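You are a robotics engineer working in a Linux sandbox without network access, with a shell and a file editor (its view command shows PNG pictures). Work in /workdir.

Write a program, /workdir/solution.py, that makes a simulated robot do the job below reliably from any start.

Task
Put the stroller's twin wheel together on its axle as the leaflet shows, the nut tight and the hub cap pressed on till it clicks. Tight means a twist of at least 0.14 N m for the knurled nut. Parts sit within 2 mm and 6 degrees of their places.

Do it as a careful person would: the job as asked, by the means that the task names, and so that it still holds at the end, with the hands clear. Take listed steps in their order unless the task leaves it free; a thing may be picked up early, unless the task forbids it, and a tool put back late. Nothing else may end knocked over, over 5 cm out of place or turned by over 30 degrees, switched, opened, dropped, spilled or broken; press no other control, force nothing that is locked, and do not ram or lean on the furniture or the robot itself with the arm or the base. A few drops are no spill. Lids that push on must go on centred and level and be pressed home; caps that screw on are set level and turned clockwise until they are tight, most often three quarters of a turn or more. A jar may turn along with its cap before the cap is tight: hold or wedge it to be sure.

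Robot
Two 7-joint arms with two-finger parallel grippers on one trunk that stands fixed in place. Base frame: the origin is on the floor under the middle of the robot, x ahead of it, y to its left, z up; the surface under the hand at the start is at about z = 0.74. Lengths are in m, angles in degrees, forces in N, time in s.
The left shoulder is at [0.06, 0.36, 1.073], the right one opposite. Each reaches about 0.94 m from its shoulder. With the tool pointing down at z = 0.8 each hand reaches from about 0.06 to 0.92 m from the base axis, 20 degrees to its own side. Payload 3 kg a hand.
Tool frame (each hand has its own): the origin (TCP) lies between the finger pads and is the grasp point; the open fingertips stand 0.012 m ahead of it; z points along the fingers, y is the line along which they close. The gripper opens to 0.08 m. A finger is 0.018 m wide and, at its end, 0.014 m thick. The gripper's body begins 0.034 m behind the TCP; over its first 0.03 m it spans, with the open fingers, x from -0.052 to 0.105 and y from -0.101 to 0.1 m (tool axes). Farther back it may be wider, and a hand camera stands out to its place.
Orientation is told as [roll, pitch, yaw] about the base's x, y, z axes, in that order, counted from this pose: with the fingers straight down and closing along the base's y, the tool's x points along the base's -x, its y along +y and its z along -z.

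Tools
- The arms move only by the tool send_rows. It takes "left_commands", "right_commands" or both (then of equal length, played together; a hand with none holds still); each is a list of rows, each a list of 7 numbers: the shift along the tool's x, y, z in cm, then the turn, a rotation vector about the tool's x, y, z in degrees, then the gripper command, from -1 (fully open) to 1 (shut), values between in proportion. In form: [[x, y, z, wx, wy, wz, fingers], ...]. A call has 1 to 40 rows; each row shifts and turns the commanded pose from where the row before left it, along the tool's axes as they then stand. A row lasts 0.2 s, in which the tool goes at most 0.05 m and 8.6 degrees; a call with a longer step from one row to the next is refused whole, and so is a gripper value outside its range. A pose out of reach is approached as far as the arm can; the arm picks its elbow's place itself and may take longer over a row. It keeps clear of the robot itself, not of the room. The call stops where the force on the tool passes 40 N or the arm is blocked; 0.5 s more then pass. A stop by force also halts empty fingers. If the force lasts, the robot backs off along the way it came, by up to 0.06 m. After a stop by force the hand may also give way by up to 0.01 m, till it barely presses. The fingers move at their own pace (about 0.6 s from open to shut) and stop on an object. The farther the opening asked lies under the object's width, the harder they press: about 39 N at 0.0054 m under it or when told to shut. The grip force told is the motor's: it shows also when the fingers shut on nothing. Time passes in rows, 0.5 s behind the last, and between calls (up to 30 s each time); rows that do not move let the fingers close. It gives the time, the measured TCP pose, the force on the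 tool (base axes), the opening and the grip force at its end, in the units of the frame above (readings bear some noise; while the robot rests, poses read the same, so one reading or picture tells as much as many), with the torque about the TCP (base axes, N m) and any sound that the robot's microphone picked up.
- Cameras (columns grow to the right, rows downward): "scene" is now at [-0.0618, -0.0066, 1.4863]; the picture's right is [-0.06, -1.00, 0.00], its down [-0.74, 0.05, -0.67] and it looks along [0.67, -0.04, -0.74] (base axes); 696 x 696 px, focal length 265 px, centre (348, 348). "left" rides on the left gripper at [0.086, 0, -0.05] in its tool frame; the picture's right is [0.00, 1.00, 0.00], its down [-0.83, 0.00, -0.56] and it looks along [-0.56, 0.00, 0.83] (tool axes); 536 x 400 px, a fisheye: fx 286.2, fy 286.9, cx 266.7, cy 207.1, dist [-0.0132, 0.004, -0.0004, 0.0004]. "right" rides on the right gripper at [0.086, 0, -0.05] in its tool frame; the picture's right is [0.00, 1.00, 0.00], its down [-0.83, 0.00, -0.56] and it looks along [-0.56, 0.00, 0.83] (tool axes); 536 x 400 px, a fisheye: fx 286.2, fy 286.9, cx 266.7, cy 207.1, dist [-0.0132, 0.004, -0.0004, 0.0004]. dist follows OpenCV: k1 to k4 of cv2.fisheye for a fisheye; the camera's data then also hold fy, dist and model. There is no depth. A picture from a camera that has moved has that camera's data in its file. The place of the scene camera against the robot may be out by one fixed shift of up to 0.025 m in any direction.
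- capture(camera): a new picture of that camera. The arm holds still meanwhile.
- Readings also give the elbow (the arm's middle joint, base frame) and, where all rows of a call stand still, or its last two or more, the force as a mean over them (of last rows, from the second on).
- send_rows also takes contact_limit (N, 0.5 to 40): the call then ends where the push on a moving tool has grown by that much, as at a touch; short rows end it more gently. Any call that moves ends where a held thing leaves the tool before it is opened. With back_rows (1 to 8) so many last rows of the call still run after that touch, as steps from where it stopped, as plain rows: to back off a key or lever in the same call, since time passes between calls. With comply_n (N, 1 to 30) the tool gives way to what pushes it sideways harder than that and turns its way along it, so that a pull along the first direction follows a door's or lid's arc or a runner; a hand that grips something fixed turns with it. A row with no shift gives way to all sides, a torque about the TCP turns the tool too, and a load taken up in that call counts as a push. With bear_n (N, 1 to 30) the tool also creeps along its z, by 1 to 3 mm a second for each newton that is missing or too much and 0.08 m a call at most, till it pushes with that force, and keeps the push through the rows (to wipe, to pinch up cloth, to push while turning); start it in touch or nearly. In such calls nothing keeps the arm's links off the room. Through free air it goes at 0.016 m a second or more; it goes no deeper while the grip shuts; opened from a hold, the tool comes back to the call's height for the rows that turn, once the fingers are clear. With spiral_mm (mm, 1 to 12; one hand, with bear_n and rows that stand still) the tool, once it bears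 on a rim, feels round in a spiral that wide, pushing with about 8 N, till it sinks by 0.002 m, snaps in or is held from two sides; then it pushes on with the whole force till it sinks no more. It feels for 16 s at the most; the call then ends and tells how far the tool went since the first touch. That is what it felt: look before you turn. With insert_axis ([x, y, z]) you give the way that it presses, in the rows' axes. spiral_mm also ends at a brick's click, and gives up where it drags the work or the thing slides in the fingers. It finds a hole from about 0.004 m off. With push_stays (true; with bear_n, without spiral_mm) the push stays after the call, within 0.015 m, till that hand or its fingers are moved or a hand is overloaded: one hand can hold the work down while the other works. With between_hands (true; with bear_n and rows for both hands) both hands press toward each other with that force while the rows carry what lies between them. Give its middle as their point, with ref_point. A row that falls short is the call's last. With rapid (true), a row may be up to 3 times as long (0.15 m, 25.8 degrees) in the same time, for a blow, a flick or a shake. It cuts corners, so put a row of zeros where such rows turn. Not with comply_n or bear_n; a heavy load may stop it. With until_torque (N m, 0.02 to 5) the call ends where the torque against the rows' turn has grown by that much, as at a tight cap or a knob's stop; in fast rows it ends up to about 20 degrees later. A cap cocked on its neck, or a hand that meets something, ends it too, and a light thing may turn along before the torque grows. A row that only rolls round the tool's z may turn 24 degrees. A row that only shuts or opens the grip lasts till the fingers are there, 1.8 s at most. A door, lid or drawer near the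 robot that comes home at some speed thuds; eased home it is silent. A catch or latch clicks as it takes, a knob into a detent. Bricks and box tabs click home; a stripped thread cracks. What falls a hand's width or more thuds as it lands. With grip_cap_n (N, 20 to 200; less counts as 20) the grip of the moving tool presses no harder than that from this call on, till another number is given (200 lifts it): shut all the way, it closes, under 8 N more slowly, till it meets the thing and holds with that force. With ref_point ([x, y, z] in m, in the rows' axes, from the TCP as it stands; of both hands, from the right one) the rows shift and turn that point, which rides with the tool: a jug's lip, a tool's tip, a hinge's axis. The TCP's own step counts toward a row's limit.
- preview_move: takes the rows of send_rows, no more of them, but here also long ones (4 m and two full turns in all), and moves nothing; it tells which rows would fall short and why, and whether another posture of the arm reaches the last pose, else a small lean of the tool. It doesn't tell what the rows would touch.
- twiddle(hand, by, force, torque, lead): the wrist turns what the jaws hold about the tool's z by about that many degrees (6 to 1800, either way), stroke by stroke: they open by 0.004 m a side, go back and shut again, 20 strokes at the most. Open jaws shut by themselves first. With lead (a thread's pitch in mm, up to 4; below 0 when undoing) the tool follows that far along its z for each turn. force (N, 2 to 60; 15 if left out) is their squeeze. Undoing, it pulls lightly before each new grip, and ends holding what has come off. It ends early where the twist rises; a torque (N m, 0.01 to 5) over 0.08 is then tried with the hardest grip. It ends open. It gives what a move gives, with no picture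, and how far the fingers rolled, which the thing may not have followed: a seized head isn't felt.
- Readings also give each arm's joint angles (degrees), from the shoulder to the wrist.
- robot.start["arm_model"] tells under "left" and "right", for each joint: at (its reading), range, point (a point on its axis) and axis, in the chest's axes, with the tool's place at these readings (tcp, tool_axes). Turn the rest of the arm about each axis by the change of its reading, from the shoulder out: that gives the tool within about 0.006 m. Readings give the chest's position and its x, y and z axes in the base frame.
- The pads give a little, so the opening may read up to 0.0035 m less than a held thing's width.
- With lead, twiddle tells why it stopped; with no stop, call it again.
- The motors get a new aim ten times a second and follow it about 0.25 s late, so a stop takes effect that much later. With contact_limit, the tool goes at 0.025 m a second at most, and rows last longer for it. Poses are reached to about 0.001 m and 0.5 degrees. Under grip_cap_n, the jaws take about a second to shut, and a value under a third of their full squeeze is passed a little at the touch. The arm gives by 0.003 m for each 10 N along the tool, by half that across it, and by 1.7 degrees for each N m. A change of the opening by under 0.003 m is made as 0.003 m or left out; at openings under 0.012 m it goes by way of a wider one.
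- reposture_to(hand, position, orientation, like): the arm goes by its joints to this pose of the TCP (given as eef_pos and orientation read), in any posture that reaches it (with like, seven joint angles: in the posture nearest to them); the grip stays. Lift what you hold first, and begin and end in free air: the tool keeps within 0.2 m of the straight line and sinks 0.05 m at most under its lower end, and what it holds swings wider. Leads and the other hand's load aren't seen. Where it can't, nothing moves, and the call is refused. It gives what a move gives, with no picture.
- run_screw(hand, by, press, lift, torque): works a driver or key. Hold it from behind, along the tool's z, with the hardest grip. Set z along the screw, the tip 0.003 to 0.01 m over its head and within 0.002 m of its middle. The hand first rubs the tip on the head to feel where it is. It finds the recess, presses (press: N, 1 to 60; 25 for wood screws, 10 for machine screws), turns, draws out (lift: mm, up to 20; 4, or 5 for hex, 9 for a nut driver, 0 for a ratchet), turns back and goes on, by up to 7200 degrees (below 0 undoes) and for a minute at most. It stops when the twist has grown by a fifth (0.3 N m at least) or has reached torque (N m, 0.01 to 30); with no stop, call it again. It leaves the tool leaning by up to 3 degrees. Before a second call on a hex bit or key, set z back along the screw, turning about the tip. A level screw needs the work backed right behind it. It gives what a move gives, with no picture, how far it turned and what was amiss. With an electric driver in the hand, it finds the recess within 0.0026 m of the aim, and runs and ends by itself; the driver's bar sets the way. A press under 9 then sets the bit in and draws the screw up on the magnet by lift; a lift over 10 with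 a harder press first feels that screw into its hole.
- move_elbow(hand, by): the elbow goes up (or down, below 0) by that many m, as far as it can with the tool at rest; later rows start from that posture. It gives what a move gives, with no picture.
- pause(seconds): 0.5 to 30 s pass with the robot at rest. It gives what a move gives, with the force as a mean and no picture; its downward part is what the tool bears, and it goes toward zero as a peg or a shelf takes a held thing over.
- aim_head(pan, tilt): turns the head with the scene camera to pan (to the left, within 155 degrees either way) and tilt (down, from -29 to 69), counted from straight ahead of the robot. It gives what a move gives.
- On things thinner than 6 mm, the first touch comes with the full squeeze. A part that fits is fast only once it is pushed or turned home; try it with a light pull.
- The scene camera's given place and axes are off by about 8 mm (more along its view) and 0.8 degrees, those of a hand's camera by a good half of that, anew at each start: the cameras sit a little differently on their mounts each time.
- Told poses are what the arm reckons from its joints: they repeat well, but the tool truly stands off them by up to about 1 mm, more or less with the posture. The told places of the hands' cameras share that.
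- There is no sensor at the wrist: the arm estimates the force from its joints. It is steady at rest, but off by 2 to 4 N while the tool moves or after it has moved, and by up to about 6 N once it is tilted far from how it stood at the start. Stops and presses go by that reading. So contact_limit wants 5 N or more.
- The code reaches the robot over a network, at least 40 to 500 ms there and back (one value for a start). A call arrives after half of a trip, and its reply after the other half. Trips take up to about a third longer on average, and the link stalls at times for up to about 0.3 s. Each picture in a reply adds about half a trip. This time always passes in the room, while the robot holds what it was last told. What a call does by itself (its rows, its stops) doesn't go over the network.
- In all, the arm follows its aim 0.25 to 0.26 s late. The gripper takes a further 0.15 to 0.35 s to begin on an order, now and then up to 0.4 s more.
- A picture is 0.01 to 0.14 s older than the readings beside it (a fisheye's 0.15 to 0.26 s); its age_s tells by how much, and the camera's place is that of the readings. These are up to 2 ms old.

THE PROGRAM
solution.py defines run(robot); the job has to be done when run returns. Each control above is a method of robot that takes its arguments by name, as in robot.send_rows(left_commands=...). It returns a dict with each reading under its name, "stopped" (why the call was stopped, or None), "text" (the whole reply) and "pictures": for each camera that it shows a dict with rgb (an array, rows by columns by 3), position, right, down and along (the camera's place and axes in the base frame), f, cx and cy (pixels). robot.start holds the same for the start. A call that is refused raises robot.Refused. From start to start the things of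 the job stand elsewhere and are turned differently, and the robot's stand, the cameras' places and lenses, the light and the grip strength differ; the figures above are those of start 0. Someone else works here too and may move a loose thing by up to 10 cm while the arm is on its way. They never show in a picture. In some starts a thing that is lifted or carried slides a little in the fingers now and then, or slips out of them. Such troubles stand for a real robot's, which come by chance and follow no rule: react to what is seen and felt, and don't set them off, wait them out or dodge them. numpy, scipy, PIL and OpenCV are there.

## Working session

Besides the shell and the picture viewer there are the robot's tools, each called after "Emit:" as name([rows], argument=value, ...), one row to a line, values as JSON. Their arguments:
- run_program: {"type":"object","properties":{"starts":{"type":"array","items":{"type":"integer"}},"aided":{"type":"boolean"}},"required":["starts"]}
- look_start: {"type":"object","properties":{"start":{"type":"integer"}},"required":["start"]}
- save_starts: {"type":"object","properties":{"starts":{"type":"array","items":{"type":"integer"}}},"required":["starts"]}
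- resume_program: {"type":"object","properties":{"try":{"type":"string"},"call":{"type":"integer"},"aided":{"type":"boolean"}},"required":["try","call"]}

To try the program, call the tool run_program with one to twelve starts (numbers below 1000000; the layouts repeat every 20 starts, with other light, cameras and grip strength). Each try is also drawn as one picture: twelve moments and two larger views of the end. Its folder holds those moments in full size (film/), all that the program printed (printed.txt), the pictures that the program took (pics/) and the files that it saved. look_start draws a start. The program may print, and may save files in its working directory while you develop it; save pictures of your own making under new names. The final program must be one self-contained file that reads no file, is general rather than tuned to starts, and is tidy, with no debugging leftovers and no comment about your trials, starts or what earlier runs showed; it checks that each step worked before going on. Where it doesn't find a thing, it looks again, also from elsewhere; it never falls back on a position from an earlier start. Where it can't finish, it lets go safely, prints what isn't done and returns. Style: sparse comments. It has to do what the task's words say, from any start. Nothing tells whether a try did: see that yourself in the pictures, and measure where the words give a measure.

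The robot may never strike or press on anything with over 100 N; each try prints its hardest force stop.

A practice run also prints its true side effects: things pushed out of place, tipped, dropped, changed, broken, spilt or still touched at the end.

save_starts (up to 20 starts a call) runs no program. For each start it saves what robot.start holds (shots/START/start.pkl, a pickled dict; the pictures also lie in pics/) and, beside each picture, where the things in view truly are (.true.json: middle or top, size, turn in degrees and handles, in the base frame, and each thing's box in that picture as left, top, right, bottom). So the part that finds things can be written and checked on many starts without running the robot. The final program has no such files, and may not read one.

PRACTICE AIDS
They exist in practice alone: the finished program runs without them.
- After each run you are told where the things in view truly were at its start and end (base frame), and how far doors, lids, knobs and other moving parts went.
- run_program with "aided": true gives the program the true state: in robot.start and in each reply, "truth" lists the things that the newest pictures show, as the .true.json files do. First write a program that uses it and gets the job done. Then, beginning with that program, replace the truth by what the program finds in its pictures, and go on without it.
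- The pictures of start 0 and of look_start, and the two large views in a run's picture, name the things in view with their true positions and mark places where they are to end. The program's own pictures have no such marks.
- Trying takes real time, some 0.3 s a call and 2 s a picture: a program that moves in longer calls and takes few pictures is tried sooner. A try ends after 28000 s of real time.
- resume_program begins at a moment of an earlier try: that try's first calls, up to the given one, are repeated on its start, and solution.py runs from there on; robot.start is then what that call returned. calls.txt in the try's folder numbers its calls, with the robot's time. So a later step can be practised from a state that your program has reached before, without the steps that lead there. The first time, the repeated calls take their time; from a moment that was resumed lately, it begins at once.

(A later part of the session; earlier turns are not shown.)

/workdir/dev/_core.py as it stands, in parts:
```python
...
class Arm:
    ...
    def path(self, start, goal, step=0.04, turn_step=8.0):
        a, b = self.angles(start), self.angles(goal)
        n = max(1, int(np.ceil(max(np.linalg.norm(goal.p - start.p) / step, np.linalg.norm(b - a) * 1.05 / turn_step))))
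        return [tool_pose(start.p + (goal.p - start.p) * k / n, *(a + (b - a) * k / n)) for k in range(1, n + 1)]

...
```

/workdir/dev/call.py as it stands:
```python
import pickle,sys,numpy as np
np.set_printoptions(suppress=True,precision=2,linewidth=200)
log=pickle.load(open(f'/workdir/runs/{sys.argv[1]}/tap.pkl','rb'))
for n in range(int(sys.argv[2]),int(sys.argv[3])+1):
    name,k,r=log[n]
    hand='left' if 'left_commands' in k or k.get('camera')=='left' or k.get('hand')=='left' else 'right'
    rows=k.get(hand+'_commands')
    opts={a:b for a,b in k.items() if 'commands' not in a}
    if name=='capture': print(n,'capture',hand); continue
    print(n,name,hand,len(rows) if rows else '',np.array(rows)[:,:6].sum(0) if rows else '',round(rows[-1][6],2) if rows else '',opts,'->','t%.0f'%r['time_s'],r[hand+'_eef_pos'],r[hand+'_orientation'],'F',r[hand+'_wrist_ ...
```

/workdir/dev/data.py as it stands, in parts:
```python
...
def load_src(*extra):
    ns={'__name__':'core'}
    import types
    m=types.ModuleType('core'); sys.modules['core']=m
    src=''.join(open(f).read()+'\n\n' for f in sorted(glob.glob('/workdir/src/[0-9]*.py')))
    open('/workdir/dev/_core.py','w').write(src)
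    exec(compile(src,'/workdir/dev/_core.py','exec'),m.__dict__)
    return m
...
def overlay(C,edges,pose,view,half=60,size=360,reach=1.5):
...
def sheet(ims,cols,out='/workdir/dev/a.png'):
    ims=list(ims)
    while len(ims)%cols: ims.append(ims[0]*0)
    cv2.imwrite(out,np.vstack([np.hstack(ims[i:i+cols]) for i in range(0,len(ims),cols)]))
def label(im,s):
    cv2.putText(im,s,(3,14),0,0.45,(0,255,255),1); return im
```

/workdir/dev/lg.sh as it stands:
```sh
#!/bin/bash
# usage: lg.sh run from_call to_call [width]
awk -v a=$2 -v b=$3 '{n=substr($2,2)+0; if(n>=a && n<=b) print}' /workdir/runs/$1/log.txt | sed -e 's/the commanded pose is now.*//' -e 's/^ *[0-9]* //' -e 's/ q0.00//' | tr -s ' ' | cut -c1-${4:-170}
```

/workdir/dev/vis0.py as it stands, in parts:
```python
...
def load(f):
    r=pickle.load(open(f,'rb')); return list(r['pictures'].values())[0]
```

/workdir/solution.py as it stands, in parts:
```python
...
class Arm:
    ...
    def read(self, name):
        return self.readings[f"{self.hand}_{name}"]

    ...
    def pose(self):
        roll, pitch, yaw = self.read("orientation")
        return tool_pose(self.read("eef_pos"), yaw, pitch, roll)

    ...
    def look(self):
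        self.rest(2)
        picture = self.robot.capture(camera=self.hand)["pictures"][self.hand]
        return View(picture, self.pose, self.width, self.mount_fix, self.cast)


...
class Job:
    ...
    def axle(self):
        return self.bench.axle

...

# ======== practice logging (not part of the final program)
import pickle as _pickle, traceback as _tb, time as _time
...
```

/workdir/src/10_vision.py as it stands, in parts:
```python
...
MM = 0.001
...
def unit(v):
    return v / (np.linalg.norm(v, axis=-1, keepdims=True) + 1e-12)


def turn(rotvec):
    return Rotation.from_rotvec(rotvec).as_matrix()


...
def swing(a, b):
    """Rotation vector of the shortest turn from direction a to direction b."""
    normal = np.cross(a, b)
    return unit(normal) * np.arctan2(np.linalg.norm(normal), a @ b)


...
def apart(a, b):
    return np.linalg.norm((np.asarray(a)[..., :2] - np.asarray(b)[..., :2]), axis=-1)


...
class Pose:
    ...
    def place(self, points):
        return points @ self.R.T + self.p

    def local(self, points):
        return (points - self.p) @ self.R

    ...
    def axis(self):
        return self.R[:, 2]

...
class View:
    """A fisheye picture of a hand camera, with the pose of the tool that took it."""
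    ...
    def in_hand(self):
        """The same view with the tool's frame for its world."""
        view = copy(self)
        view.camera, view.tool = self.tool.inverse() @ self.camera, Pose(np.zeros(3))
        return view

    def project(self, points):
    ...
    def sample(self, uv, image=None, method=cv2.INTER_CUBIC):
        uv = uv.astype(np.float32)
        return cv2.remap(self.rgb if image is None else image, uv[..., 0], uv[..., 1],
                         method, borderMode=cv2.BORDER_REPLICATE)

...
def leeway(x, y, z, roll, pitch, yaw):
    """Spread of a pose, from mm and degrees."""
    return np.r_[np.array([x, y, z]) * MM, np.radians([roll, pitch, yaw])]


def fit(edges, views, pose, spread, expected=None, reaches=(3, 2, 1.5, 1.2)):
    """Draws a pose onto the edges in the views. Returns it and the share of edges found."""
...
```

View /tmp/a.png

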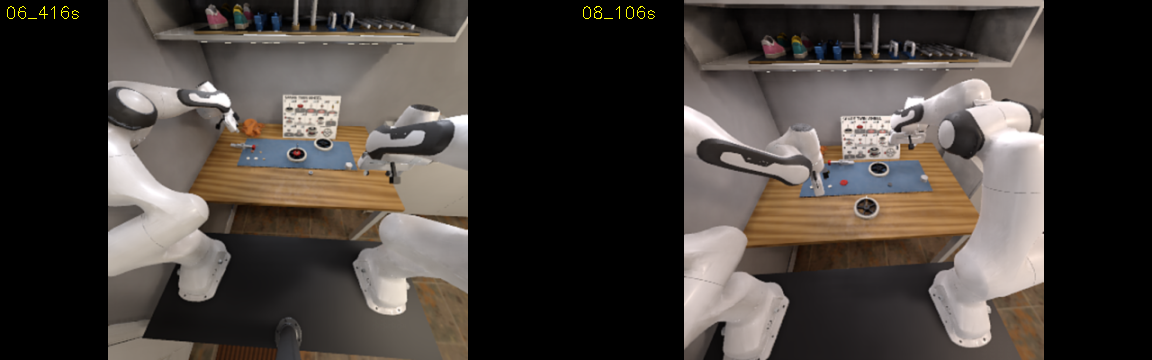

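View /tmp/b.png

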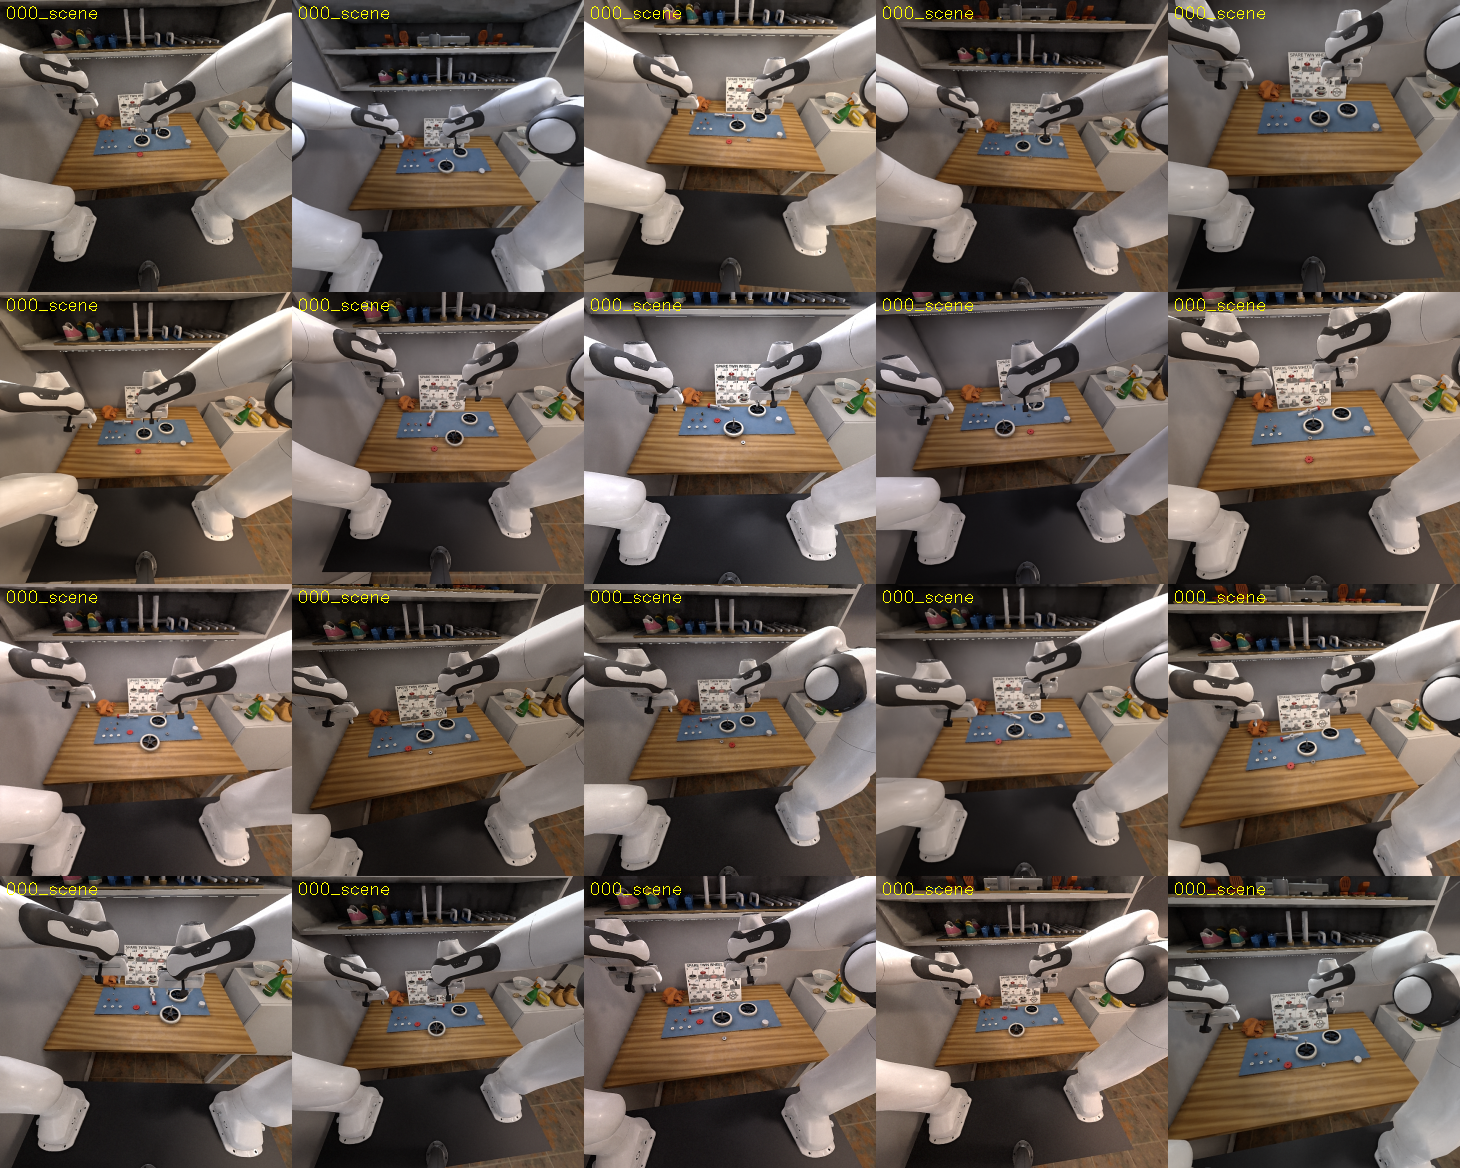

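```bash
cd /workdir; cat > dev/elbow.py <<'E'
import pickle,sys,numpy as np
sys.path.insert(0,'dev')
np.set_printoptions(suppress=True,precision=0,linewidth=200)
def rows(run,hand):
    log=pickle.load(open(f'/workdir/runs/{run}/tap.pkl','rb'))
    sg=1 if hand=='left' else -1
    S=np.array([.06,.36*sg,1.073])
    for n,(name,k,r) in enumerate(log):
        if n and (hand+'_commands' not in k and k.get('hand')!=hand): continue
        p=np.array(r[hand+'_eef_pos']);e=np.array(r[hand+'_elbow'])
        az=np.arctan2(p[1]-S[1],p[0]-S[0]); off=(e-S)@[-np.sin(az),np.cos(az),0]
        tw=(r[hand+'_orientation'][2]-np.degrees(az)+45*sg+180)%360-180
        yield n,p,tw,off,e,np.array(r[hand+'_joint angles'])
if __name__=='__main__':
    last=None
    for n,p,tw,off,e,q in rows(sys.argv[1],sys.argv[2]):
        if int(sys.argv[3])<=n<=int(sys.argv[4]) and (last is None or np.abs(q-last).max()>8):
            print(n,p*1000,'tw %.0f off %.0f ey %.0f'%(tw,off*1e3,e[1]*1e3),q); last=q
E
python3 dev/elbow.py 015_start10 left 0 80; python3 - <<'E'
import sys; sys.path.insert(0,'/workdir/dev')
from elbow import *
for s in (1,2,4,6,8,11,14,15):
    for h in ('left','right'):
        R=list(rows(f'015_start{s}',h)); sg=1 if h=='left' else -1
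        print(s,h,'off %.0f..%.0f'%(min(r[3] for r in R)*1e3,max(r[3] for r in R)*1e3),'max|ey| %.0f'%(max(r[4][1]*sg for r in R)*1e3),'q1',min(r[5][0] for r in R),max(r[5][0] for r in R),'q7',min(r[5][6] for r in R),max(r[5][6] for r in R), end=' | ')
    print()
E
```

```text
0 [ 543.  318. 1088.] tw 50 off -6 ey 353 [ -0. -11.   5. 129.   1.  62.   4.]
2 [460. 318. 979.] tw 51 off -10 ey 352 [  1. -18.   5. 152.   2.  45.   4.]
3 [380. 359. 980.] tw 45 off -4 ey 356 [ -1. -34.   2. 166.   1.  48.  -1.]
14 [440. 260. 980.] tw 60 off -20 ey 347 [  5. -20.  10. 154.   5.  45.  11.]
17 [680. 280. 981.] tw 52 off 10 ey 347 [  1.  19.   7. 107.  -3.  54.   9.]
20 [660.  60. 980.] tw 72 off 21 ey 283 [16. 27. 12. 96. -6. 58. 31.]
23 [552. -66. 920.] tw 100 off 25 ey 236 [ 30.  28.  12. 103.  -8.  50.  60.]
26 [611.   2. 960.] tw 37 off 37 ey 277 [ 15.  27.  20. 100. -11.  55.  -2.]
29 [ 493. -134.  960.] tw 53 off 43 ey 231 [ 28.  27.  23. 100. -13.  55.  16.]
32 [552. -67. 920.] tw 10 off 55 ey 258 [ 17.  30.  26. 103. -17.  51. -25.]
35 [552. -66. 990.] tw -35 off 67 ey 281 [  8.  27.  38. 100. -19.  60. -69.]
38 [552. -67. 920.] tw -80 off 94 ey 287 [   4.   35.   42.  102.  -28.   54. -108.]
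41 [380. 360. 979.] tw 45 off -91 ey 269 [-25. -38.  28. 165.  21.  51. -16.]
49 [551. 350. 960.] tw 46 off -2 ey 356 [-37.  -1.  38. 137.   0.  43.   1.]
52 [520. 100. 960.] tw 75 off 35 ey 336 [-22.   8.  52. 130. -10.  46.  37.]
55 [551. -66. 919.] tw 100 off 87 ey 282 [  6.  34.  39. 102. -27.  53.  71.]
58 [610.   1. 959.] tw 37 off 109 ey 336 [-10.  36.  51.  99. -32.  60.  11.]
61 [ 492. -134.  960.] tw 53 off 112 ey 275 [  5.  37.  52.  99. -33.  60.  28.]
64 [552. -66. 919.] tw 10 off 134 ey 317 [ -6.  42.  55. 101. -40.  58. -11.]
67 [551. -66. 989.] tw -35 off 146 ey 337 [-12.  43.  67.  99. -42.  68. -55.]
70 [551. -66. 920.] tw -80 off 173 ey 346 [-13.  53.  67. 100. -53.  66. -95.]
73 [456. 169. 952.] tw -3 off 136 ey 465 [-82.  26. 106. 146. -35.  47. -22.]
1 left off -73..124 max|ey| 401 q1 -22.3 45.2 q7 -149.9 99.4 | 1 right off -152..116 max|ey| 490 q1 -63.8 24.0 q7 -114.7 108.5 | 
2 left off -92..147 max|ey| 504 q1 -42.5 27.5 q7 -164.4 57.1 | 2 right off -131..66 max|ey| 392 q1 -25.5 33.9 q7 -170.0 80.9 | 
4 left off -129..119 max|ey| 414 q1 -39.9 30.2 q7 -108.8 59.0 | 4 right off -64..30 max|ey| 389 q1 -9.3 23.9 q7 -113.1 57.0 | 
6 left off -103..193 max|ey| 443 q1 -49.6 38.0 q7 -138.8 109.8 | 6 right off -87..44 max|ey| 447 q1 -8.2 45.4 q7 -123.7 56.1 | 
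8 left off -100..212 max|ey| 481 q1 -50.4 19.2 q7 -152.9 58.2 | 8 right off -148..44 max|ey| 415 q1 -18.5 43.9 q7 -160.3 81.3 | 
11 left off -80..154 max|ey| 419 q1 -61.5 29.3 q7 -163.1 58.4 | 11 right off -120..42 max|ey| 394 q1 -21.6 34.5 q7 -165.3 81.5 | 
14 left off -65..137 max|ey| 409 q1 -31.3 32.1 q7 -112.3 79.7 | 14 right off -198..117 max|ey| 454 q1 -40.5 29.2 q7 -164.5 88.3 | 
15 left off -60..148 max|ey| 441 q1 -36.2 38.3 q7 -111.5 57.6 | 15 right off -90..45 max|ey| 450 q1 1.4 55.2 q7 -118.7 99.3 | 
```

```bash
cd /workdir; echo S4; dev/lg.sh 015_start4 80 90 130; python3 dev/call.py 015_start4 81 83 30 | cut -c1-190; dev/lg.sh 015_start4 280 300 130; python3 dev/call.py 015_start4 287 288 30| cut -c1-190; dev/lg.sh 015_start4 440 560 150 | head -24; echo S6; dev/lg.sh 015_start6 455 590 150 | grep -v "pregrasp\|inspect"
```

```text
S4
#81 p20 took 0.027 [nut 0.516,-0.097,0.7764 t0 err 0.8,-0.2,20.4 T0 axleyaw [-90.0]]
#82 p20 !! stopped in row 1 (right hand): the held thing left the tool; 
#83 p20 SETBACK the knurled nut slipped out of the fingers
#84 p20 == brake ring
81 send_rows right 5 [-0.  0. -2.  0.  0. -0.] 1.0 {} -> t104 [0.5159, -0.0971, 0.7858] [0.0, 0.1, 59.5] F [-0.1, -0.4, -1.9] M [-0.07, -0.07, -0.1] w 0.027  
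82 send_rows right 7 [ -0.    0.  -13.5   0.    0.   -0. ] 1.0 {} -> t105 [0.5154, -0.0972, 0.7897] [0.0, 0.2, 59.5] F [-0.8, 0.8, -1.2] M [-0.27, -0.21, -0.07] w 0.0 stopped in row 1 (right
83 send_rows right 6 [  6.02   5.69 -13.01   0.     0.    -0.07] 1.0 {} -> t107 [0.4359, -0.1198, 0.9203] [-0.1, 0.1, 59.5] F [0.9, -0.5, -1.2] M [0.05, 0.04, -0.02] w 0.0  
#286 p53 took 0.036 [brack 0.780,0.040,0.7847 t0 err 0.7,-1.1,18.7 T0]
#288 p53 !! stopped in row 10 (left hand): the held thing left the tool; 
#288 p53 SETBACK the left hand was stopped on its way: stopped in row 10 (left hand): the held thing left the tool; 
#296 p55 inspect [brack 0.666,-0.165,0.7635 t32 q0.42 err 114.2,-189.8,-2.5 T0]
287 send_rows left 6 [ -0.     0.   -10.92  -0.     0.    -0.  ] 1.0 {} -> t394 [0.7797, 0.0403, 0.9196] [0.0, 0.1, -29.0] F [-0.2, -1.3, -0.3] M [0.05, 0.01, -0.06] w 0.036  
288 send_rows left 13 [ 32.22 -21.08  -0.02   0.    -0.1   -0.  ] 1.0 {} -> t396 [0.5124, 0.0211, 0.9191] [0.1, -0.1, -29.0] F [-0.2, -1.8, 0.8] M [0.18, -0.04, 0.05] w 0.0 stopped in row 10
#441 p83 pregrasp [ 0.18 -0.93 0. ] share 0.88
#448 p83 took 0.0186 [washe 0.582,0.187,0.7714 t0 err 0.6,-0.1,20.4 T0]
#456 p85 axle left moved [ 0.02 -0.18 0.14] tilt 0.0 share 0.83
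#456 p85 in hand [ 4.79 -0.15 -6.87 0.25 -4.55 0.01] share 0.31 [washe 0.619,-0.059,0.8868 t4 err 0.0,4.7,2.8 T17]
#465 p85 enter True 2.0 [2.5, 0.9, 1.1]
#466 p85 SPIRAL 1.9 None
#466 p85 SETBACK the washer slipped out of the fingers
#474 p87 inspect
#480 p89 inspect
#486 p91 inspect
#536 p107 inspect
#542 p109 inspect
#548 p111 inspect
#554 p113 inspect [washe 0.643,0.192,0.7573 t21 q0.27 err 69.6,-78.2,-1.7 T0]
#560 p115 inspect [washe 0.643,0.192,0.7578 t21 q0.28 err 69.8,-78.1,-1.2 T0] [washe 0.644,0.252,0.7575 t19 q0.28 err 71.4,-18.1,-1.5 T0]
S6
#462 p82 on axle? dz 0.2 dxy 0.4 tilt 0.0 share 0.98 colour 0.54 [wheel 0.390,-0.147,0.8282 t0 q1.03 err -0.2,-0.1,0.2 T0]
#462 p82 == washer
#469 p84 axle left moved [ 0.64 -0.54 -0.25] tilt 0.3 share 0.94
#475 p86 grip left [-60. 0. 0.] open 0.038 firm 1 cost 0.0 [washe 0.573,0.270,0.7595 t0 q0.93 err -0.0,-0.1,0.5 T0]
#491 p87 took 0.0189 [washe 0.573,0.271,0.7785 t0 err -0.2,0.9,19.5 T0]
#499 p89 axle left moved [ 0.24 -0.06 -0.2 ] tilt 0.5 share 0.95
#499 p89 in hand [-0.13 0.29 -0.02 0.15 -1.15 0. ] share 0.55 [washe 0.389,-0.147,0.8687 t1 err 0.3,0.3,-0.3 T2]
#503 p89 enter False -7.4 [-2.9, 5.1, -0.3]
#504 p89 sink False -0.5 [-3.5, 4.7, 0.1]
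#514 p91 axle left moved [-0.2 -0.32 -0.13] tilt 0.3 share 0.98
#514 p91 on axle? dz -0.3 dxy 0.3 tilt 1.9 share 0.81 colour 0.99 [washe 0.391,-0.147,0.8422 t2 q0.86 err 0.5,-0.3,-0.8 T0]
#514 p91 == knurled nut
#520 p93 grip left [-90. 0. 0.] open 0.045 firm 1 cost 0.0 [nut 0.509,0.018,0.7560 t0 q0.87 err 0.1,0.1,-0.0 T0 axleyaw [-137.0]]
#531 p94 took 0.0252 [nut 0.510,0.019,0.7761 t0 err 0.6,0.7,20.1 T0 axleyaw [-137.0]]
#539 p96 axle left moved [-0.64 0.11 -0.23] tilt 0.6 share 0.92
#539 p96 in hand [-6.25 -0.01 4.1 -0.29 -3.7 -0.01] share 0.64 [nut 0.396,-0.143,0.8706 t4 err 5.0,3.6,-4.4 T1 axleyaw [-137.0]]
#545 p96 nut on -3.8
#546 p96 wind 263 sank 1.40 [-0.24, -0.21, 0.04] [-6.7, 5.4, 14.2] 0.0252 False
#556 p96 wind 39 sank 4.50 [-0.11, -0.25, 0.16] [-2.1, 3.6, -0.6] 0.0185 True
#557 p96 wind 69 sank 0.20 [-0.38, -0.18, 0.05] [-0.1, 4.7, -0.6] 0.0185 True
#558 p96 wind 96 sank 0.10 [-0.12, -0.11, 0.08] [0.0, 2.5, -1.3] 0.0182 True
#559 p96 wind 64 sank 2.20 [-0.44, -0.04, 0.17] [-0.1, -6.8, 10.7] 0.0115 False
#568 p96 wind 37 sank 11.60 [-0.26, -0.17, 0.05] [-2.3, 4.2, 2.8] 0.0 True
#569 p96 wind 6 sank -0.20 [-0.52, -0.18, -0.02] [-3.1, 5.7, -2.0] 0.0 True
#571 p96 tighten 0.18 [-0.16, -0.49, 0.22] [-10.2, 14.1, 21.0] 0.0 0.8458 [-9. -0.6 1.3]
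#572 p96 tighten 0.18 [-0.17, -0.32, 0.32] [-10.1, 16.1, 20.4] 0.0 0.8459 [-12.6 -0.4 1.5]
#573 p96 tighten 0.18 [0.0, -0.6, 0.31] [-11.6, 14.8, 20.8] 0.0 0.846 [-17. -0.2 1.5]
#574 p96 nut top 76.8 [-0.02, -0.46, 0.29]
#584 p98 axle left moved [ 1.2 -5.98 0.31] tilt 1.0 share 0.07
#584 p98 on axle? dz 0.7 dxy 0.1 tilt 0.2 share 0.02 colour 0.95 [nut 0.390,-0.147,0.8527 t0 q0.07 err -2.1,-31.3,43.7 T177 axleyaw [-105.0]]
#584 p98 SETBACK the knurled nut is not on the axle
```

```bash
cd /workdir; echo S15; dev/lg.sh 015_start15 175 245 150 | grep -v "axle"; dev/lg.sh 015_start15 175 200 150 | grep "on axle"; echo S8;  dev/lg.sh 015_start8 700 730 150; python3 dev/call.py 015_start8 708 711 30| cut -c1-190;  echo S14; python3 dev/call.py 015_start14 656 662 30| cut -c1-220; dev/lg.sh 015_start14 650 675 150; grep -h "tighten\|nut top\|on axle.*nut" runs/015_start{1,2,8,11}/log.txt | cut -c10-150
```

```text
S15
#176 p36 in hand [-5.18 -0.21 9.63 -0. 15.76 0. ] share 0.37 [washe 0.508,-0.142,0.8612 t16 err -0.2,-4.2,-9.8 T0]
#185 p36 enter False -6.4 [-0.6, 0.9, 1.3]
#186 p36 sink True 38.8 [-0.1, 1.9, 2.1]
#203 p40 inspect [washe 0.674,0.266,0.7595 t0 q0.95 err 0.5,1.1,0.5 T0]
#203 p40 grip left [-70. -12. 0.] open 0.038 firm 1 cost 1.2 [washe 0.674,0.266,0.7595 t0 q0.95 err 0.5,1.1,0.5 T0]
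#207 p41 pregrasp [-0.12 -0.02 -0. ] share 0.91
#217 p41 took 0.0189 [washe 0.673,0.266,0.7793 t0 err 0.5,1.3,20.3 T0]
#225 p43 in hand [ 0.04 -0.13 0.13 0.05 -1.38 -0.01] share 0.44 [washe 0.508,-0.138,0.8689 t1 err 0.4,0.5,-0.1 T0]
#230 p43 enter False -7.6 [0.8, 1.3, 3.0]
#231 p43 sink False 0.7 [1.0, -1.1, 1.3]
#241 p45 == bearing
#196 p38 on axle? dz -2.7 dxy 0.4 tilt 3.2 share 0.17 colour 0.00 [washe 0.510,-0.137,0.7728 t3 q0.22 err 0.8,-36.2,31.8 T0]
S8
#708 p113 took 0.0433 [cap 0.622,-0.379,0.7808 t3 err 3.1,-1.1,15.8 T0]
#710 p113 !! stopped in row 3 (right hand): the held thing left the tool; 
#710 p113 HEARD thud
#710 p113 SETBACK the right hand was stopped on its way: stopped in row 3 (right hand): the held thing left the tool; 
#718 p115 inspect [cap 0.604,-0.340,0.7610 t31 q0.69 err 2.1,-0.2,-3.0 T29]
#724 p117 inspect [cap 0.604,-0.341,0.7604 t31 q0.70 err 2.5,-0.5,-3.6 T29]
#724 p117 grip right [ -2. -31. -0.] open 0.061 firm 1 cost 0.2 [cap 0.604,-0.341,0.7604 t31 q0.70 err 2.5,-0.5,-3.6 T29]
#728 p118 pregrasp [0.93 0.58 0.54] share 0.50
708 send_rows right 5 [-0.33  0.   -1.97  0.    0.    0.  ] 1.0 {} -> t1146 [0.6208, -0.3788, 0.7928] [0.2, -9.7, -16.3] F [1.7, 2.2, -0.8] M [-0.18, 0.31, -0.13] w 0.0433  
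709 send_rows right 7 [ -2.11   0.   -12.45   0.     0.     0.  ] 1.0 {} -> t1148 [0.6199, -0.3792, 0.9192] [0.2, -9.6, -16.3] F [0.0, 2.2, 1.0] M [-0.07, 0.21, 0.02] w 0.0433  
710 send_rows right 18 [ -17.02   40.88    2.19  -15.97    2.63 -109.17] 1.0 {} -> t1149 [0.6024, -0.2995, 0.9196] [0.1, -9.5, 1.1] F [0.9, 0.4, 0.5] M [0.2, 0.21, 0.0] w 0.0252 stopped in r
711 send_rows right 2 [0. 0. 0. 0. 0. 0.] 0.02 {} -> t1151 [0.6024, -0.2992, 0.9199] [0.1, -9.5, 1.1] F [0.8, 0.7, 0.7] M [0.16, 0.24, -0.01] w 0.0392  
S14
656 send_rows right 36 [  0.   0.   0.   0.   0. 256.] 1.0 {'bear_n': 12, 'until_torque': 0.28, 'ref_point': [0.0, 0.0, 0.0031381828162115877]} -> t1066 [0.6695, -0.0678, 0.8693] [0.0, 0.5, -156.8] F [-1.3, -1.5, 0.1] M 
657 send_rows right 8 [0. 0. 0. 0. 0. 0.] 1.0 {'bear_n': 20, 'push_stays': True} -> t1068 [0.6696, -0.0678, 0.8692] [0.1, 1.0, -156.8] F [-8.0, -5.0, 19.7] M [0.01, -0.06, 0.23] w 0.0262  
658 send_rows right 10 [0. 0. 0. 0. 0. 4.] 1.0 {'bear_n': 20, 'push_stays': True, 'ref_point': [0.0, 0.0, 0.0031381828162115877]} -> t1070 [0.6704, -0.0674, 0.8678] [0.2, 1.1, -160.6] F [-5.3, -4.7, 20.8] M [-0.15, -0.02
659 send_rows right 10 [0. 0. 0. 0. 0. 4.] 1.0 {'bear_n': 20, 'push_stays': True, 'ref_point': [0.0, 0.0, 0.0031381828162115877]} -> t1073 [0.6709, -0.0673, 0.8671] [0.2, 0.9, -164.3] F [-4.0, -2.9, 19.3] M [-0.15, -0.03
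660 send_rows right 10 [0. 0. 0. 0. 0. 4.] 1.0 {'bear_n': 20, 'push_stays': True, 'ref_point': [0.0, 0.0, 0.0031381828162115877]} -> t1076 [0.6715, -0.0672, 0.8659] [0.0, 1.3, -168.9] F [-0.5, -3.6, 19.5] M [0.14, 0.03, 
661 send_rows right 2 [0. 0. 0. 0. 0. 0.] 0.03 {} -> t1077 [0.6689, -0.0679, 0.8563] [0.0, 0.7, -169.2] F [0.5, -1.4, 1.7] M [0.04, -0.05, 0.04] w 0.0394 stopped in row 1 (right hand): 
662 send_rows right 2 [0. 0. 0. 0. 0. 0.] 0.1 {} -> t1078 [0.6688, -0.0677, 0.8564] [0.0, 0.7, -169.2] F [0.4, -0.6, 0.9] M [0.07, -0.06, 0.04] w 0.0364  
#650 p99 wind 262 sank 1.10 [-0.03, -0.09, -0.15] [-0.1, -0.1, 0.6] 0.0252 True
#655 p99 wind 8 sank 0.40 [0.0, -0.04, -0.01] [0.5, -0.7, -1.2] 0.0262 True
#656 p99 wind -0 sank 0.50 [0.04, -0.18, 0.05] [-1.3, -1.5, 0.1] 0.0265 True
#658 p99 tighten 0.23 [-0.15, -0.02, 0.32] [-5.3, -4.7, 20.8] 0.0269 0.8678 [199.4 1.1 0.2]
#659 p99 tighten 0.23 [-0.15, -0.03, 0.39] [-4.0, -2.9, 19.3] 0.0269 0.8671 [195.7 0.9 0.2]
#660 p99 tighten 0.23 [0.14, 0.03, 0.25] [-0.5, -3.6, 19.5] 0.0272 0.8659 [191.1 1.3 0. ]
#661 p99 !! stopped in row 1 (right hand): the force on the tool passed its limit at 40 N (the readings are from after the stop); 
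#661 p99 nut top 86.6 [0.04, -0.05, 0.04]
#671 p101 axle right moved [0.88 1.22 0.26] tilt 0.4 share 0.90
#671 p101 on axle? dz -0.8 dxy 0.6 tilt 3.1 share 0.61 colour 1.00 [nut 0.669,-0.068,0.8613 t3 q0.66 err -0.0,-1.1,-0.7 T0 axleyaw [-89.0]]
#671 p101 == hub cap
 p100   tighten 0.17 [0.08, 0.25, 0.69] [-7.3, 6.1, 20.1] 0.0259 0.8631 [26.  -0.2 -0.4]
 p100   tighten 0.17 [-0.02, 0.31, 0.57] [-8.7, 4.5, 19.9] 0.0265 0.8631 [21.7 -0.3 -0.3]
 p100   tighten 0.17 [0.14, 0.29, 0.57] [-6.8, 5.5, 20.6] 0.027 0.8631 [17.6 -0.2 -0.4]
 p100 nut top 84.3 [0.38, 0.17, 0.2]
 p102   on axle? dz -0.0 dxy 0.4 tilt 1.7 share 0.63 colour 1.00 [nut 0.608,-0.087,0.8621 t2 q0.68 err 0.7,-0.8,0.1 T0 axleyaw [-101.0]]
 p118   tighten -0.01 [0.06, 0.12, 0.38] [-5.6, -7.7, 19.5] 0.0258 0.8646 [158.3   0.6  -0.1]
 p118   tighten -0.01 [-0.09, 0.13, 0.51] [-3.0, -4.9, 19.7] 0.0263 0.8646 [154.    0.6  -0.3]
 p118   tighten -0.01 [-0.29, 0.24, 0.38] [-3.0, -5.4, 19.5] 0.0266 0.8645 [149.7   0.7  -0.4]
 p118 nut top 85.6 [-0.43, 0.21, 0.02]
 p120   on axle? dz 0.6 dxy 0.6 tilt 2.4 share 0.68 colour 1.00 [nut 0.719,-0.010,0.8627 t2 q0.73 err 0.3,1.0,0.7 T0 axleyaw [-95.0]]
 p108   tighten 0.04 [-0.06, 0.11, 0.37] [-4.0, -1.9, 21.0] 0.0256 0.8585 [203.    0.8   0.3]
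 p108   tighten 0.04 [-0.09, 0.07, 0.46] [-0.6, -2.0, 19.1] 0.0262 0.8582 [198.8   0.7   0. ]
 p108   tighten 0.04 [-0.27, 0.01, 0.39] [-0.7, -1.4, 19.5] 0.0267 0.8573 [194.6   0.6  -0.3]
 p108 nut top 88.0 [-0.16, 0.09, -0.14]
 p110   on axle? dz -0.5 dxy 0.1 tilt 3.1 share 0.72 colour 1.00 [nut 0.508,0.074,0.8515 t3 q0.77 err -0.2,-0.0,-0.5 T0 axleyaw [114.0]]
 p99   tighten -0.15 [0.02, 0.24, 0.26] [-4.0, -7.7, 19.9] 0.0262 0.8638 [-50.3  -0.4   0.3]
 p99   tighten -0.15 [0.03, 0.32, 0.35] [-4.2, -7.0, 20.1] 0.0267 0.864 [-54.2  -0.3   0.4]
 p99   tighten -0.15 [0.14, 0.17, 0.23] [-2.4, -8.8, 18.8] 0.027 0.864 [-58.5  -0.3   0.4]
 p99 nut top 85.1 [0.07, 0.07, -0.12]
 p101   on axle? dz 0.5 dxy 0.4 tilt 1.8 share 0.64 colour 0.93 [nut 0.671,-0.062,0.8626 t2 q0.69 err 0.9,0.5,0.6 T0 axleyaw [-91.0]]
```

```bash
cd /workdir; cat dev/data.py | head -70; cat > dev/replay.py <<'E'
"""Replays a run offline and stores the arguments of chosen steps."""
import pickle,sys,os,types,numpy as np
def replay(run,hook):
    log=pickle.load(open(f'/workdir/runs/{run}/tap.pkl','rb'))
    src=open(f'/workdir/runs/{run}/solution.py').read().split('# ======== practice logging')[0]
    m=types.ModuleType('sol'); sys.modules['sol']=m; exec(compile(src,'sol','exec'),m.__dict__)
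    m.Held=lambda *a:None
    class R:
        start=log[0][2]; n=0; truth=None; pic=-1
        class Refused(Exception): pass
        def __getattr__(s,name):
            def call(**k):
                R.n+=1
                assert log[R.n][0]==name,(R.n,name,log[R.n][0])
                r=log[R.n][2]
                if name=='capture':
                    R.pic+=1; r['pictures'][k['camera']]['truth']=r.get('truth'); r['pictures'][k['camera']]['no']=R.pic
                return r
            return call
    hook(m,R)
    m.run(R())
def pv(v): return dict(picture=v.picture,tool=(v.tool.p,v.tool.R),opening=v.opening,cast=v.cast,camera=(v.camera.p,v.camera.R))
if __name__=='__main__':
  for run in sys.argv[1:]:
    rec=[]
    def hook(m,R):
        f=m.fit_in_hand
        def g(kind,hold,views):
            out=f(kind,hold,views)
            rec.append(dict(what='hand',run=run,n=R.n,kind=kind.name,hold=(hold.p,hold.R),views=[pv(v) for v in views],out=(out[0].p,out[0].R)))
            return out
        m.fit_in_hand=g
        oa=m.Job.on_axle
        def h(self,arm,kind,seat):
            vs=[]; look=arm.look
            arm.look=lambda:(vs.append(look()),vs[-1])[1]
            out=oa(self,arm,kind,seat); del arm.look
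            rec.append(dict(what='axle',run=run,n=R.n,kind=kind.name,seat=seat,axle=self.axle.pose.p,stack=[(k.name,z) for k,z in self.bench.stack],views=[pv(v) for v in vs]))
            return out
        m.Job.on_axle=h
    try: replay(run,hook)
    except Exception as e: print(run,'ended',repr(e)[:100])
    pickle.dump(rec,open(f'/workdir/runs/{run}/rec.pkl','wb')); print(run,len(rec))
E
export OMP_NUM_THREADS=1; ls -d runs/014* runs/015* | sed 's/runs.//' | xargs -P 2 -n 1 python3 dev/replay.py 2>&1 | grep -v "twin wheel\|Not fin" | tr '\n' ';'; df -h /workdir | tail -1; du -sh runs
```

```text
import pickle,glob,numpy as np,cv2,sys
def load_src(*extra):
    ns={'__name__':'core'}
    import types
    m=types.ModuleType('core'); sys.modules['core']=m
    src=''.join(open(f).read()+'\n\n' for f in sorted(glob.glob('/workdir/src/[0-9]*.py')))
    open('/workdir/dev/_core.py','w').write(src)
    exec(compile(src,'/workdir/dev/_core.py','exec'),m.__dict__)
    return m
def sets():
    for f in sorted(glob.glob('/workdir/runs/013_*/data.pkl')):
        yield int(f.split('start')[1].split('/')[0]),pickle.load(open(f,'rb'))
def overlay(C,edges,pose,view,half=60,size=360,reach=1.5):
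    t=C.Trace(edges,pose,view).measure(reach)
    c=t.uv.mean(0) if len(t.uv) else view.project(pose.p); k=size/(2*half)
    M=np.array([[k,0,size/2-k*c[0]],[0,k,size/2-k*c[1]]])
    im=cv2.warpAffine(view.picture['rgb'][:,:,::-1].copy(),M,(size,size),flags=cv2.INTER_CUBIC)
    g=min(2.5,200/max(np.percentile(im,99),1)); im=(im*max(g,1.0)).clip(0,255).astype(np.uint8)
    w=t.weights(pose,1.5) if len(t.uv) else []
    for uv,ww in zip(t.uv,w):
        p=M@np.r_[uv,1]; cv2.circle(im,(int(p[0]*16),int(p[1]*16)),16,(0,255,0) if ww>0.4 else (255,0,255),-1,cv2.LINE_AA,4)
    return im
def sheet(ims,cols,out='/workdir/dev/a.png'):
    ims=list(ims)
    while len(ims)%cols: ims.append(ims[0]*0)
    cv2.imwrite(out,np.vstack([np.hstack(ims[i:i+cols]) for i in range(0,len(ims),cols)]))
def label(im,s):
    cv2.putText(im,s,(3,14),0,0.45,(0,255,255),1); return im
014_start17 22;014_start0 22;015_start10 0;015_start1 22;015_start11 22;015_start14 22;015_start2 22;015_start15 18;015_start3 6;015_start5 8;015_start4 13;015_start6 20;015_start7 8;015_start8 22;/dev/vda        252G  3.8G   78G   5% /
2.3G	runs
```

```bash
cd /workdir; cat >> dev/data.py <<'E'

NAMES={'washer':'nylon washer','bearing':'ball bearing'}
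def records(C,what,pattern='runs/*/rec.pkl'):
    kinds={k.name:k for k in vars(C).values() if isinstance(k,C.Kind)}
    for f in sorted(glob.glob('/workdir/'+pattern)):
        for r in pickle.load(open(f,'rb')):
            if r['what']!=what: continue
            r['kind']=kinds[r['kind']]
            vs=[]
            for d in r['views']:
                v=C.View(d['picture'],C.Pose(*d['tool']),d['opening'],np.zeros(6),d['cast']); v.camera=C.Pose(*d['camera']); vs.append(v)
            r['views']=vs
            for k in ('hold','out'):
                if k in r: r[k]=C.Pose(*r[k])
            yield r
def truth_near(view,kind,p):
    ts=[t for t in view.picture['truth'] or [] if t['name']==NAMES.get(kind.name,kind.name) and 'size' in t]
    return min(ts,key=lambda t:np.linalg.norm(t['centre']-p)) if ts else None
E
cat > dev/t_hand.py <<'E'
import sys; sys.path.insert(0,'/workdir/dev')
from data import *
C=load_src(); np.set_printoptions(suppress=True,precision=1,linewidth=200)
import collections
D=collections.defaultdict(list); ims=collections.defaultdict(list)
for r in records(C,'hand'):
    k=r['kind']; v=r['views'][-1]
    mid=lambda h:h.place(-k.height/2*C.UP)
    es=[]
    for w in r['views'][-1:]:
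        t=truth_near(w,k,w.tool.place(mid(r['hold'])))
        es.append(w.tool.local(np.array(t['centre']))-mid(r['hold']))
    e=np.mean(es,0)*1e3; f=(mid(r['out'])-mid(r['hold']))*1e3
    D[k.name].append((r['run'][4:],r['n'],e,f,t['tilt']))
    ims[k.name].append(label(overlay(C,k.edges,r['hold'],v.in_hand(),half=max(45,k.radius*3600) if k.radius<.05 else 200,size=300),'%s %d'%(r['run'][9:],r['n'])))
for k,L in D.items():
    E=np.array([l[2] for l in L]);F=np.array([l[3] for l in L])
    print(k,len(L),'true-prior med',np.median(E,0),'mad',1.5*np.median(np.abs(E-np.median(E,0)),0),'fit-prior med',np.median(F,0),'mad',1.5*np.median(np.abs(F-np.median(F,0)),0))
    for l in L:
        if np.abs(l[2]).max()>1.8 or l[4]>3 or np.abs(l[3]).max()>1.8: print('    ',*l)
sheet([ims[k][i] for i in (0,5) for k in ('washer','bearing','spacer sleeve','knurled nut')]+[ims[k][1] for k in ('brake ring','leg bracket','hub cap','loose wheel')],4,'/tmp/a.png')
E
OMP_NUM_THREADS=1 python3 dev/t_hand.py
```

```text
brake ring 13 true-prior med [-0.   0.  -0.4] mad [0.8 0.6 0.6] fit-prior med [-0.3  0.3 -0.4] mad [0.5 0.4 0.5]
washer 32 true-prior med [0.3 0.  0.1] mad [0.9 0.4 0.4] fit-prior med [ 0.   0.1 -0. ] mad [0.3 0.4 0.3]
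     start1 162 [-0.2  0.3  1.6] [-1.6 -0.2  2. ] 14
     start14 519 [ 1.9 -0.1  0.7] [0.4 0.2 0.4] 0
     start15 176 [-0.5 -0.3 -0.2] [-4.8 -0.2  9.6] 0
     start15 478 [-0.3 -0.5 -0.3] [-10.8   0.2  11.5] 1
     start2 480 [ 0.9 -0.3  4.1] [ 3.2 -0.2  2. ] 1
     start2 584 [-1.2 -0.6  0.1] [ 0.2  0.2 -0. ] 9
     start4 456 [-0.1 -0.  -4.1] [ 4.7 -0.2 -6.9] 17
bearing 23 true-prior med [ 0.4 -0.1 -0.3] mad [0.6 0.6 0.4] fit-prior med [-0.2  0.3 -0.1] mad [0.2 0.4 0.2]
spacer sleeve 12 true-prior med [ 0.6 -0.1 -0.5] mad [0.4 0.4 0.5] fit-prior med [-0.7  0.2  0. ] mad [0.2 0.3 0.4]
leg bracket 10 true-prior med [ 0.7 -0.1 -0.1] mad [0.7 0.6 0.5] fit-prior med [ 0.1  0.4 -0.1] mad [0.5 0.3 0.3]
     start11 335 [-3.  -0.6  0.4] [-0.4  0.1  0. ] 0
     start15 372 [1.2 0.3 1.8] [-1.3  0.7  2.6] 2
     start2 380 [-1.8  0.2  0.5] [ 0.3  1.  -0.2] 0
     start8 350 [ 0.6 -1.  -1.2] [ 2.5  0.3 -0.2] 4
loose wheel 9 true-prior med [0.1 0.2 0. ] mad [0.7 0.4 0.4] fit-prior med [ 0.1 -0.  -0.4] mad [0.3 0.5 0.4]
knurled nut 8 true-prior med [ 0.4 -0.1  0.1] mad [0.8 0.4 0.5] fit-prior med [-0.4 -0.   0. ] mad [0.5 0.6 0.3]
     start6 539 [-0.4  0.2 -0.3] [-6.6  0.   4.1] 1
hub cap 7 true-prior med [ 0.6  0.  -1.3] mad [0.8 0.3 0.9] fit-prior med [-1.1  0.2 -0.2] mad [0.5 0.4 1.2]
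     start17 683 [ 1.8  0.7 -3. ] [ 0.5 -0.1 -1. ] 0
     start1 716 [ 1.   0.  -1.7] [-1.5  0.5 -0.2] 5
     start11 701 [ 0.3  0.6 -1.3] [-2.1 -0.3 -0.4] 5
     start8 741 [ 0.6  0.  -3.8] [-0.3  0.2 -1.3] 3
```

View /tmp/a.png

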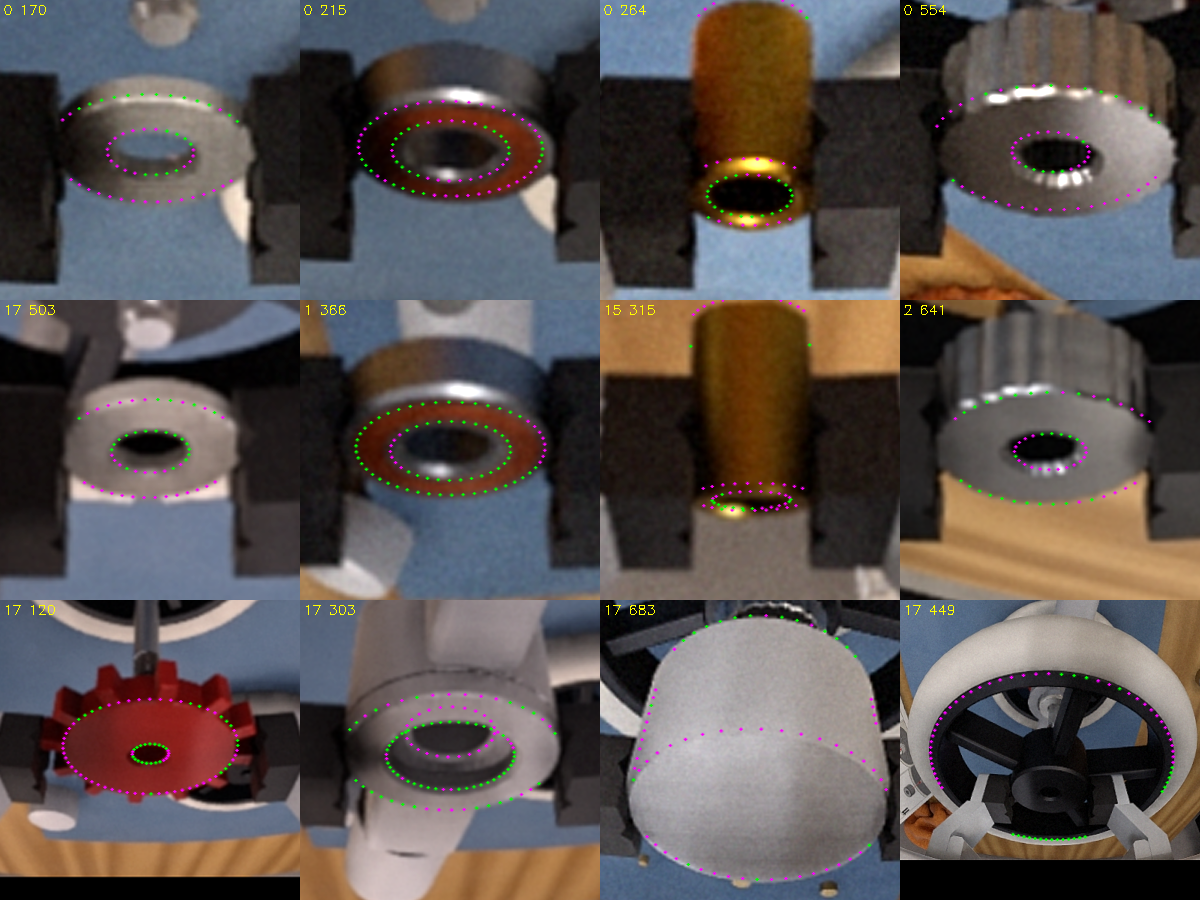

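```bash
cd /workdir; cat > dev/t_hand2.py <<'E'
import sys; sys.path.insert(0,'/workdir/dev')
from data import *
C=load_src(); MM=1e-3; np.set_printoptions(suppress=True,precision=2,linewidth=200)
import collections
def samples():
    for r in records(C,'hand'):
        k=r['kind']; v=r['views'][-1]
        mid=r['hold'].place(-k.height/2*C.UP)
        t=truth_near(v,k,v.tool.place(mid)); a=truth_near(v,C.AXLE,v.tool.p); w=truth_near(v,C.WHEEL,v.tool.p)
        if a is None: continue
        ap=np.array(a['centre'])-[0,0,.031]
        upper=w is not None and C.apart(w['centre'],ap)<.004 and k is not C.WHEEL
        g=C.Pose(ap+[0,0,.075*upper])
        pose,share=C.fit([C.RIM],r['views'],g,C.leeway(3,3,1,1,1,1) if upper else C.leeway(3,3,.2,.02,.02,1))
        r['axle_err']=(pose.p-g.p)*[1,1,0]
        r['ref']=v.tool.local(np.array(t['centre'])+r['axle_err']); r['tilt']=t['tilt']; r['mid']=mid
        yield r
if __name__=='__main__':
    S=list(samples())
    print('axle err in tool',np.mean([r['axle_err']@r['views'][-1].tool.R for r in S],0)*1e3,np.std([r['axle_err']@r['views'][-1].tool.R for r in S],0)*1e3)
    for k in C.LOOSE:
        L=[r for r in S if r['kind'] is k and r['tilt']<4 and np.abs(r['ref']-r['mid']).max()<.0032]
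        E=np.array([r['ref']-r['mid'] for r in L])*1e3
        print(k.name,len(L),'ref-prior',E.mean(0),E.std(0))
    # mean gradient profile along the picture's middle column and a row, in mm about model edges
    ims=[]
    for k in (C.WASHER,C.BEARING,C.SPACER,C.NUT,C.CAP,C.BRACKET):
        acc=[]
        for r in S:
            if r['kind'] is not k or r['tilt']>3 or abs(r['hold'].axis[0])>.06: continue
            for v in r['views']:
                v=v.in_hand(); h=r['hold']; h=C.Pose(h.p*[1,0,1],C.turn(C.swing(C.UP,h.axis)))
                Z=h.axis; X=C.unit(np.array([1.,0,0])-Z[0]*Z); Y=np.cross(Z,X)
                ray=C.unit(h.p-v.camera.p); U=np.cross(ray,Y); U*=np.sign(U@Z)
                s=k.radius*1.35; n=150
                a,b=np.meshgrid(np.linspace(-s,s,2*n),np.linspace(-s,s,2*n)-0.4*k.height)
                P=h.p+a[...,None]*Y+b[...,None]*U
                uv=v.project(P); gx,gy=(v.sample(uv,g) for g in v.slopes)
                acc.append(np.sqrt(np.sqrt((gx**2+gy**2).sum(-1))))
        im=cv2.resize((np.median(acc,0)*330).clip(0,255).astype(np.uint8),(400,400)); im=cv2.cvtColor(im,cv2.COLOR_GRAY2BGR)
        for rad,z,col in ((k.radius,0,(0,255,0)),(k.radius,-k.height,(0,255,255)),(.004,0,(255,0,255))):
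            for ph in np.radians(np.arange(0,360,15)):
                q=h.p+rad*(np.cos(ph)*X+np.sin(ph)*Y)+z*Z; d=q-v.camera.p; q=v.camera.p+d*((h.p-v.camera.p)@ray)/(d@ray)-h.p
                cv2.circle(im,(int((q@Y+s)/2/s*400),int((q@U+0.4*k.height+s)/2/s*400)),1,col,-1)
        ims.append(label(im,k.name+' %d'%len(acc)))
    sheet(ims,3,'/tmp/a.png')
E
OMP_NUM_THREADS=1 python3 dev/t_hand2.py
```

```text
axle err in tool [ 0.26  0.24 -0.  ] [0.58 0.58 0.04]
loose wheel 9 ref-prior [ 0.23 -0.07  0.05] [0.78 0.56 0.34]
leg bracket 9 ref-prior [0.2  0.26 0.19] [1.53 0.58 0.67]
brake ring 13 ref-prior [ 0.22  0.16 -0.42] [0.69 0.41 0.49]
washer 28 ref-prior [ 0.69  0.36 -0.06] [0.64 0.55 0.44]
bearing 23 ref-prior [ 0.4   0.28 -0.3 ] [0.6  0.43 0.43]
hub cap 4 ref-prior [ 0.32 -0.14 -1.24] [0.76 0.47 1.06]
spacer sleeve 12 ref-prior [ 0.94  0.15 -0.65] [0.55 0.57 0.69]
knurled nut 8 ref-prior [ 0.46  0.25 -0.02] [1.07 0.78 0.4 ]
```

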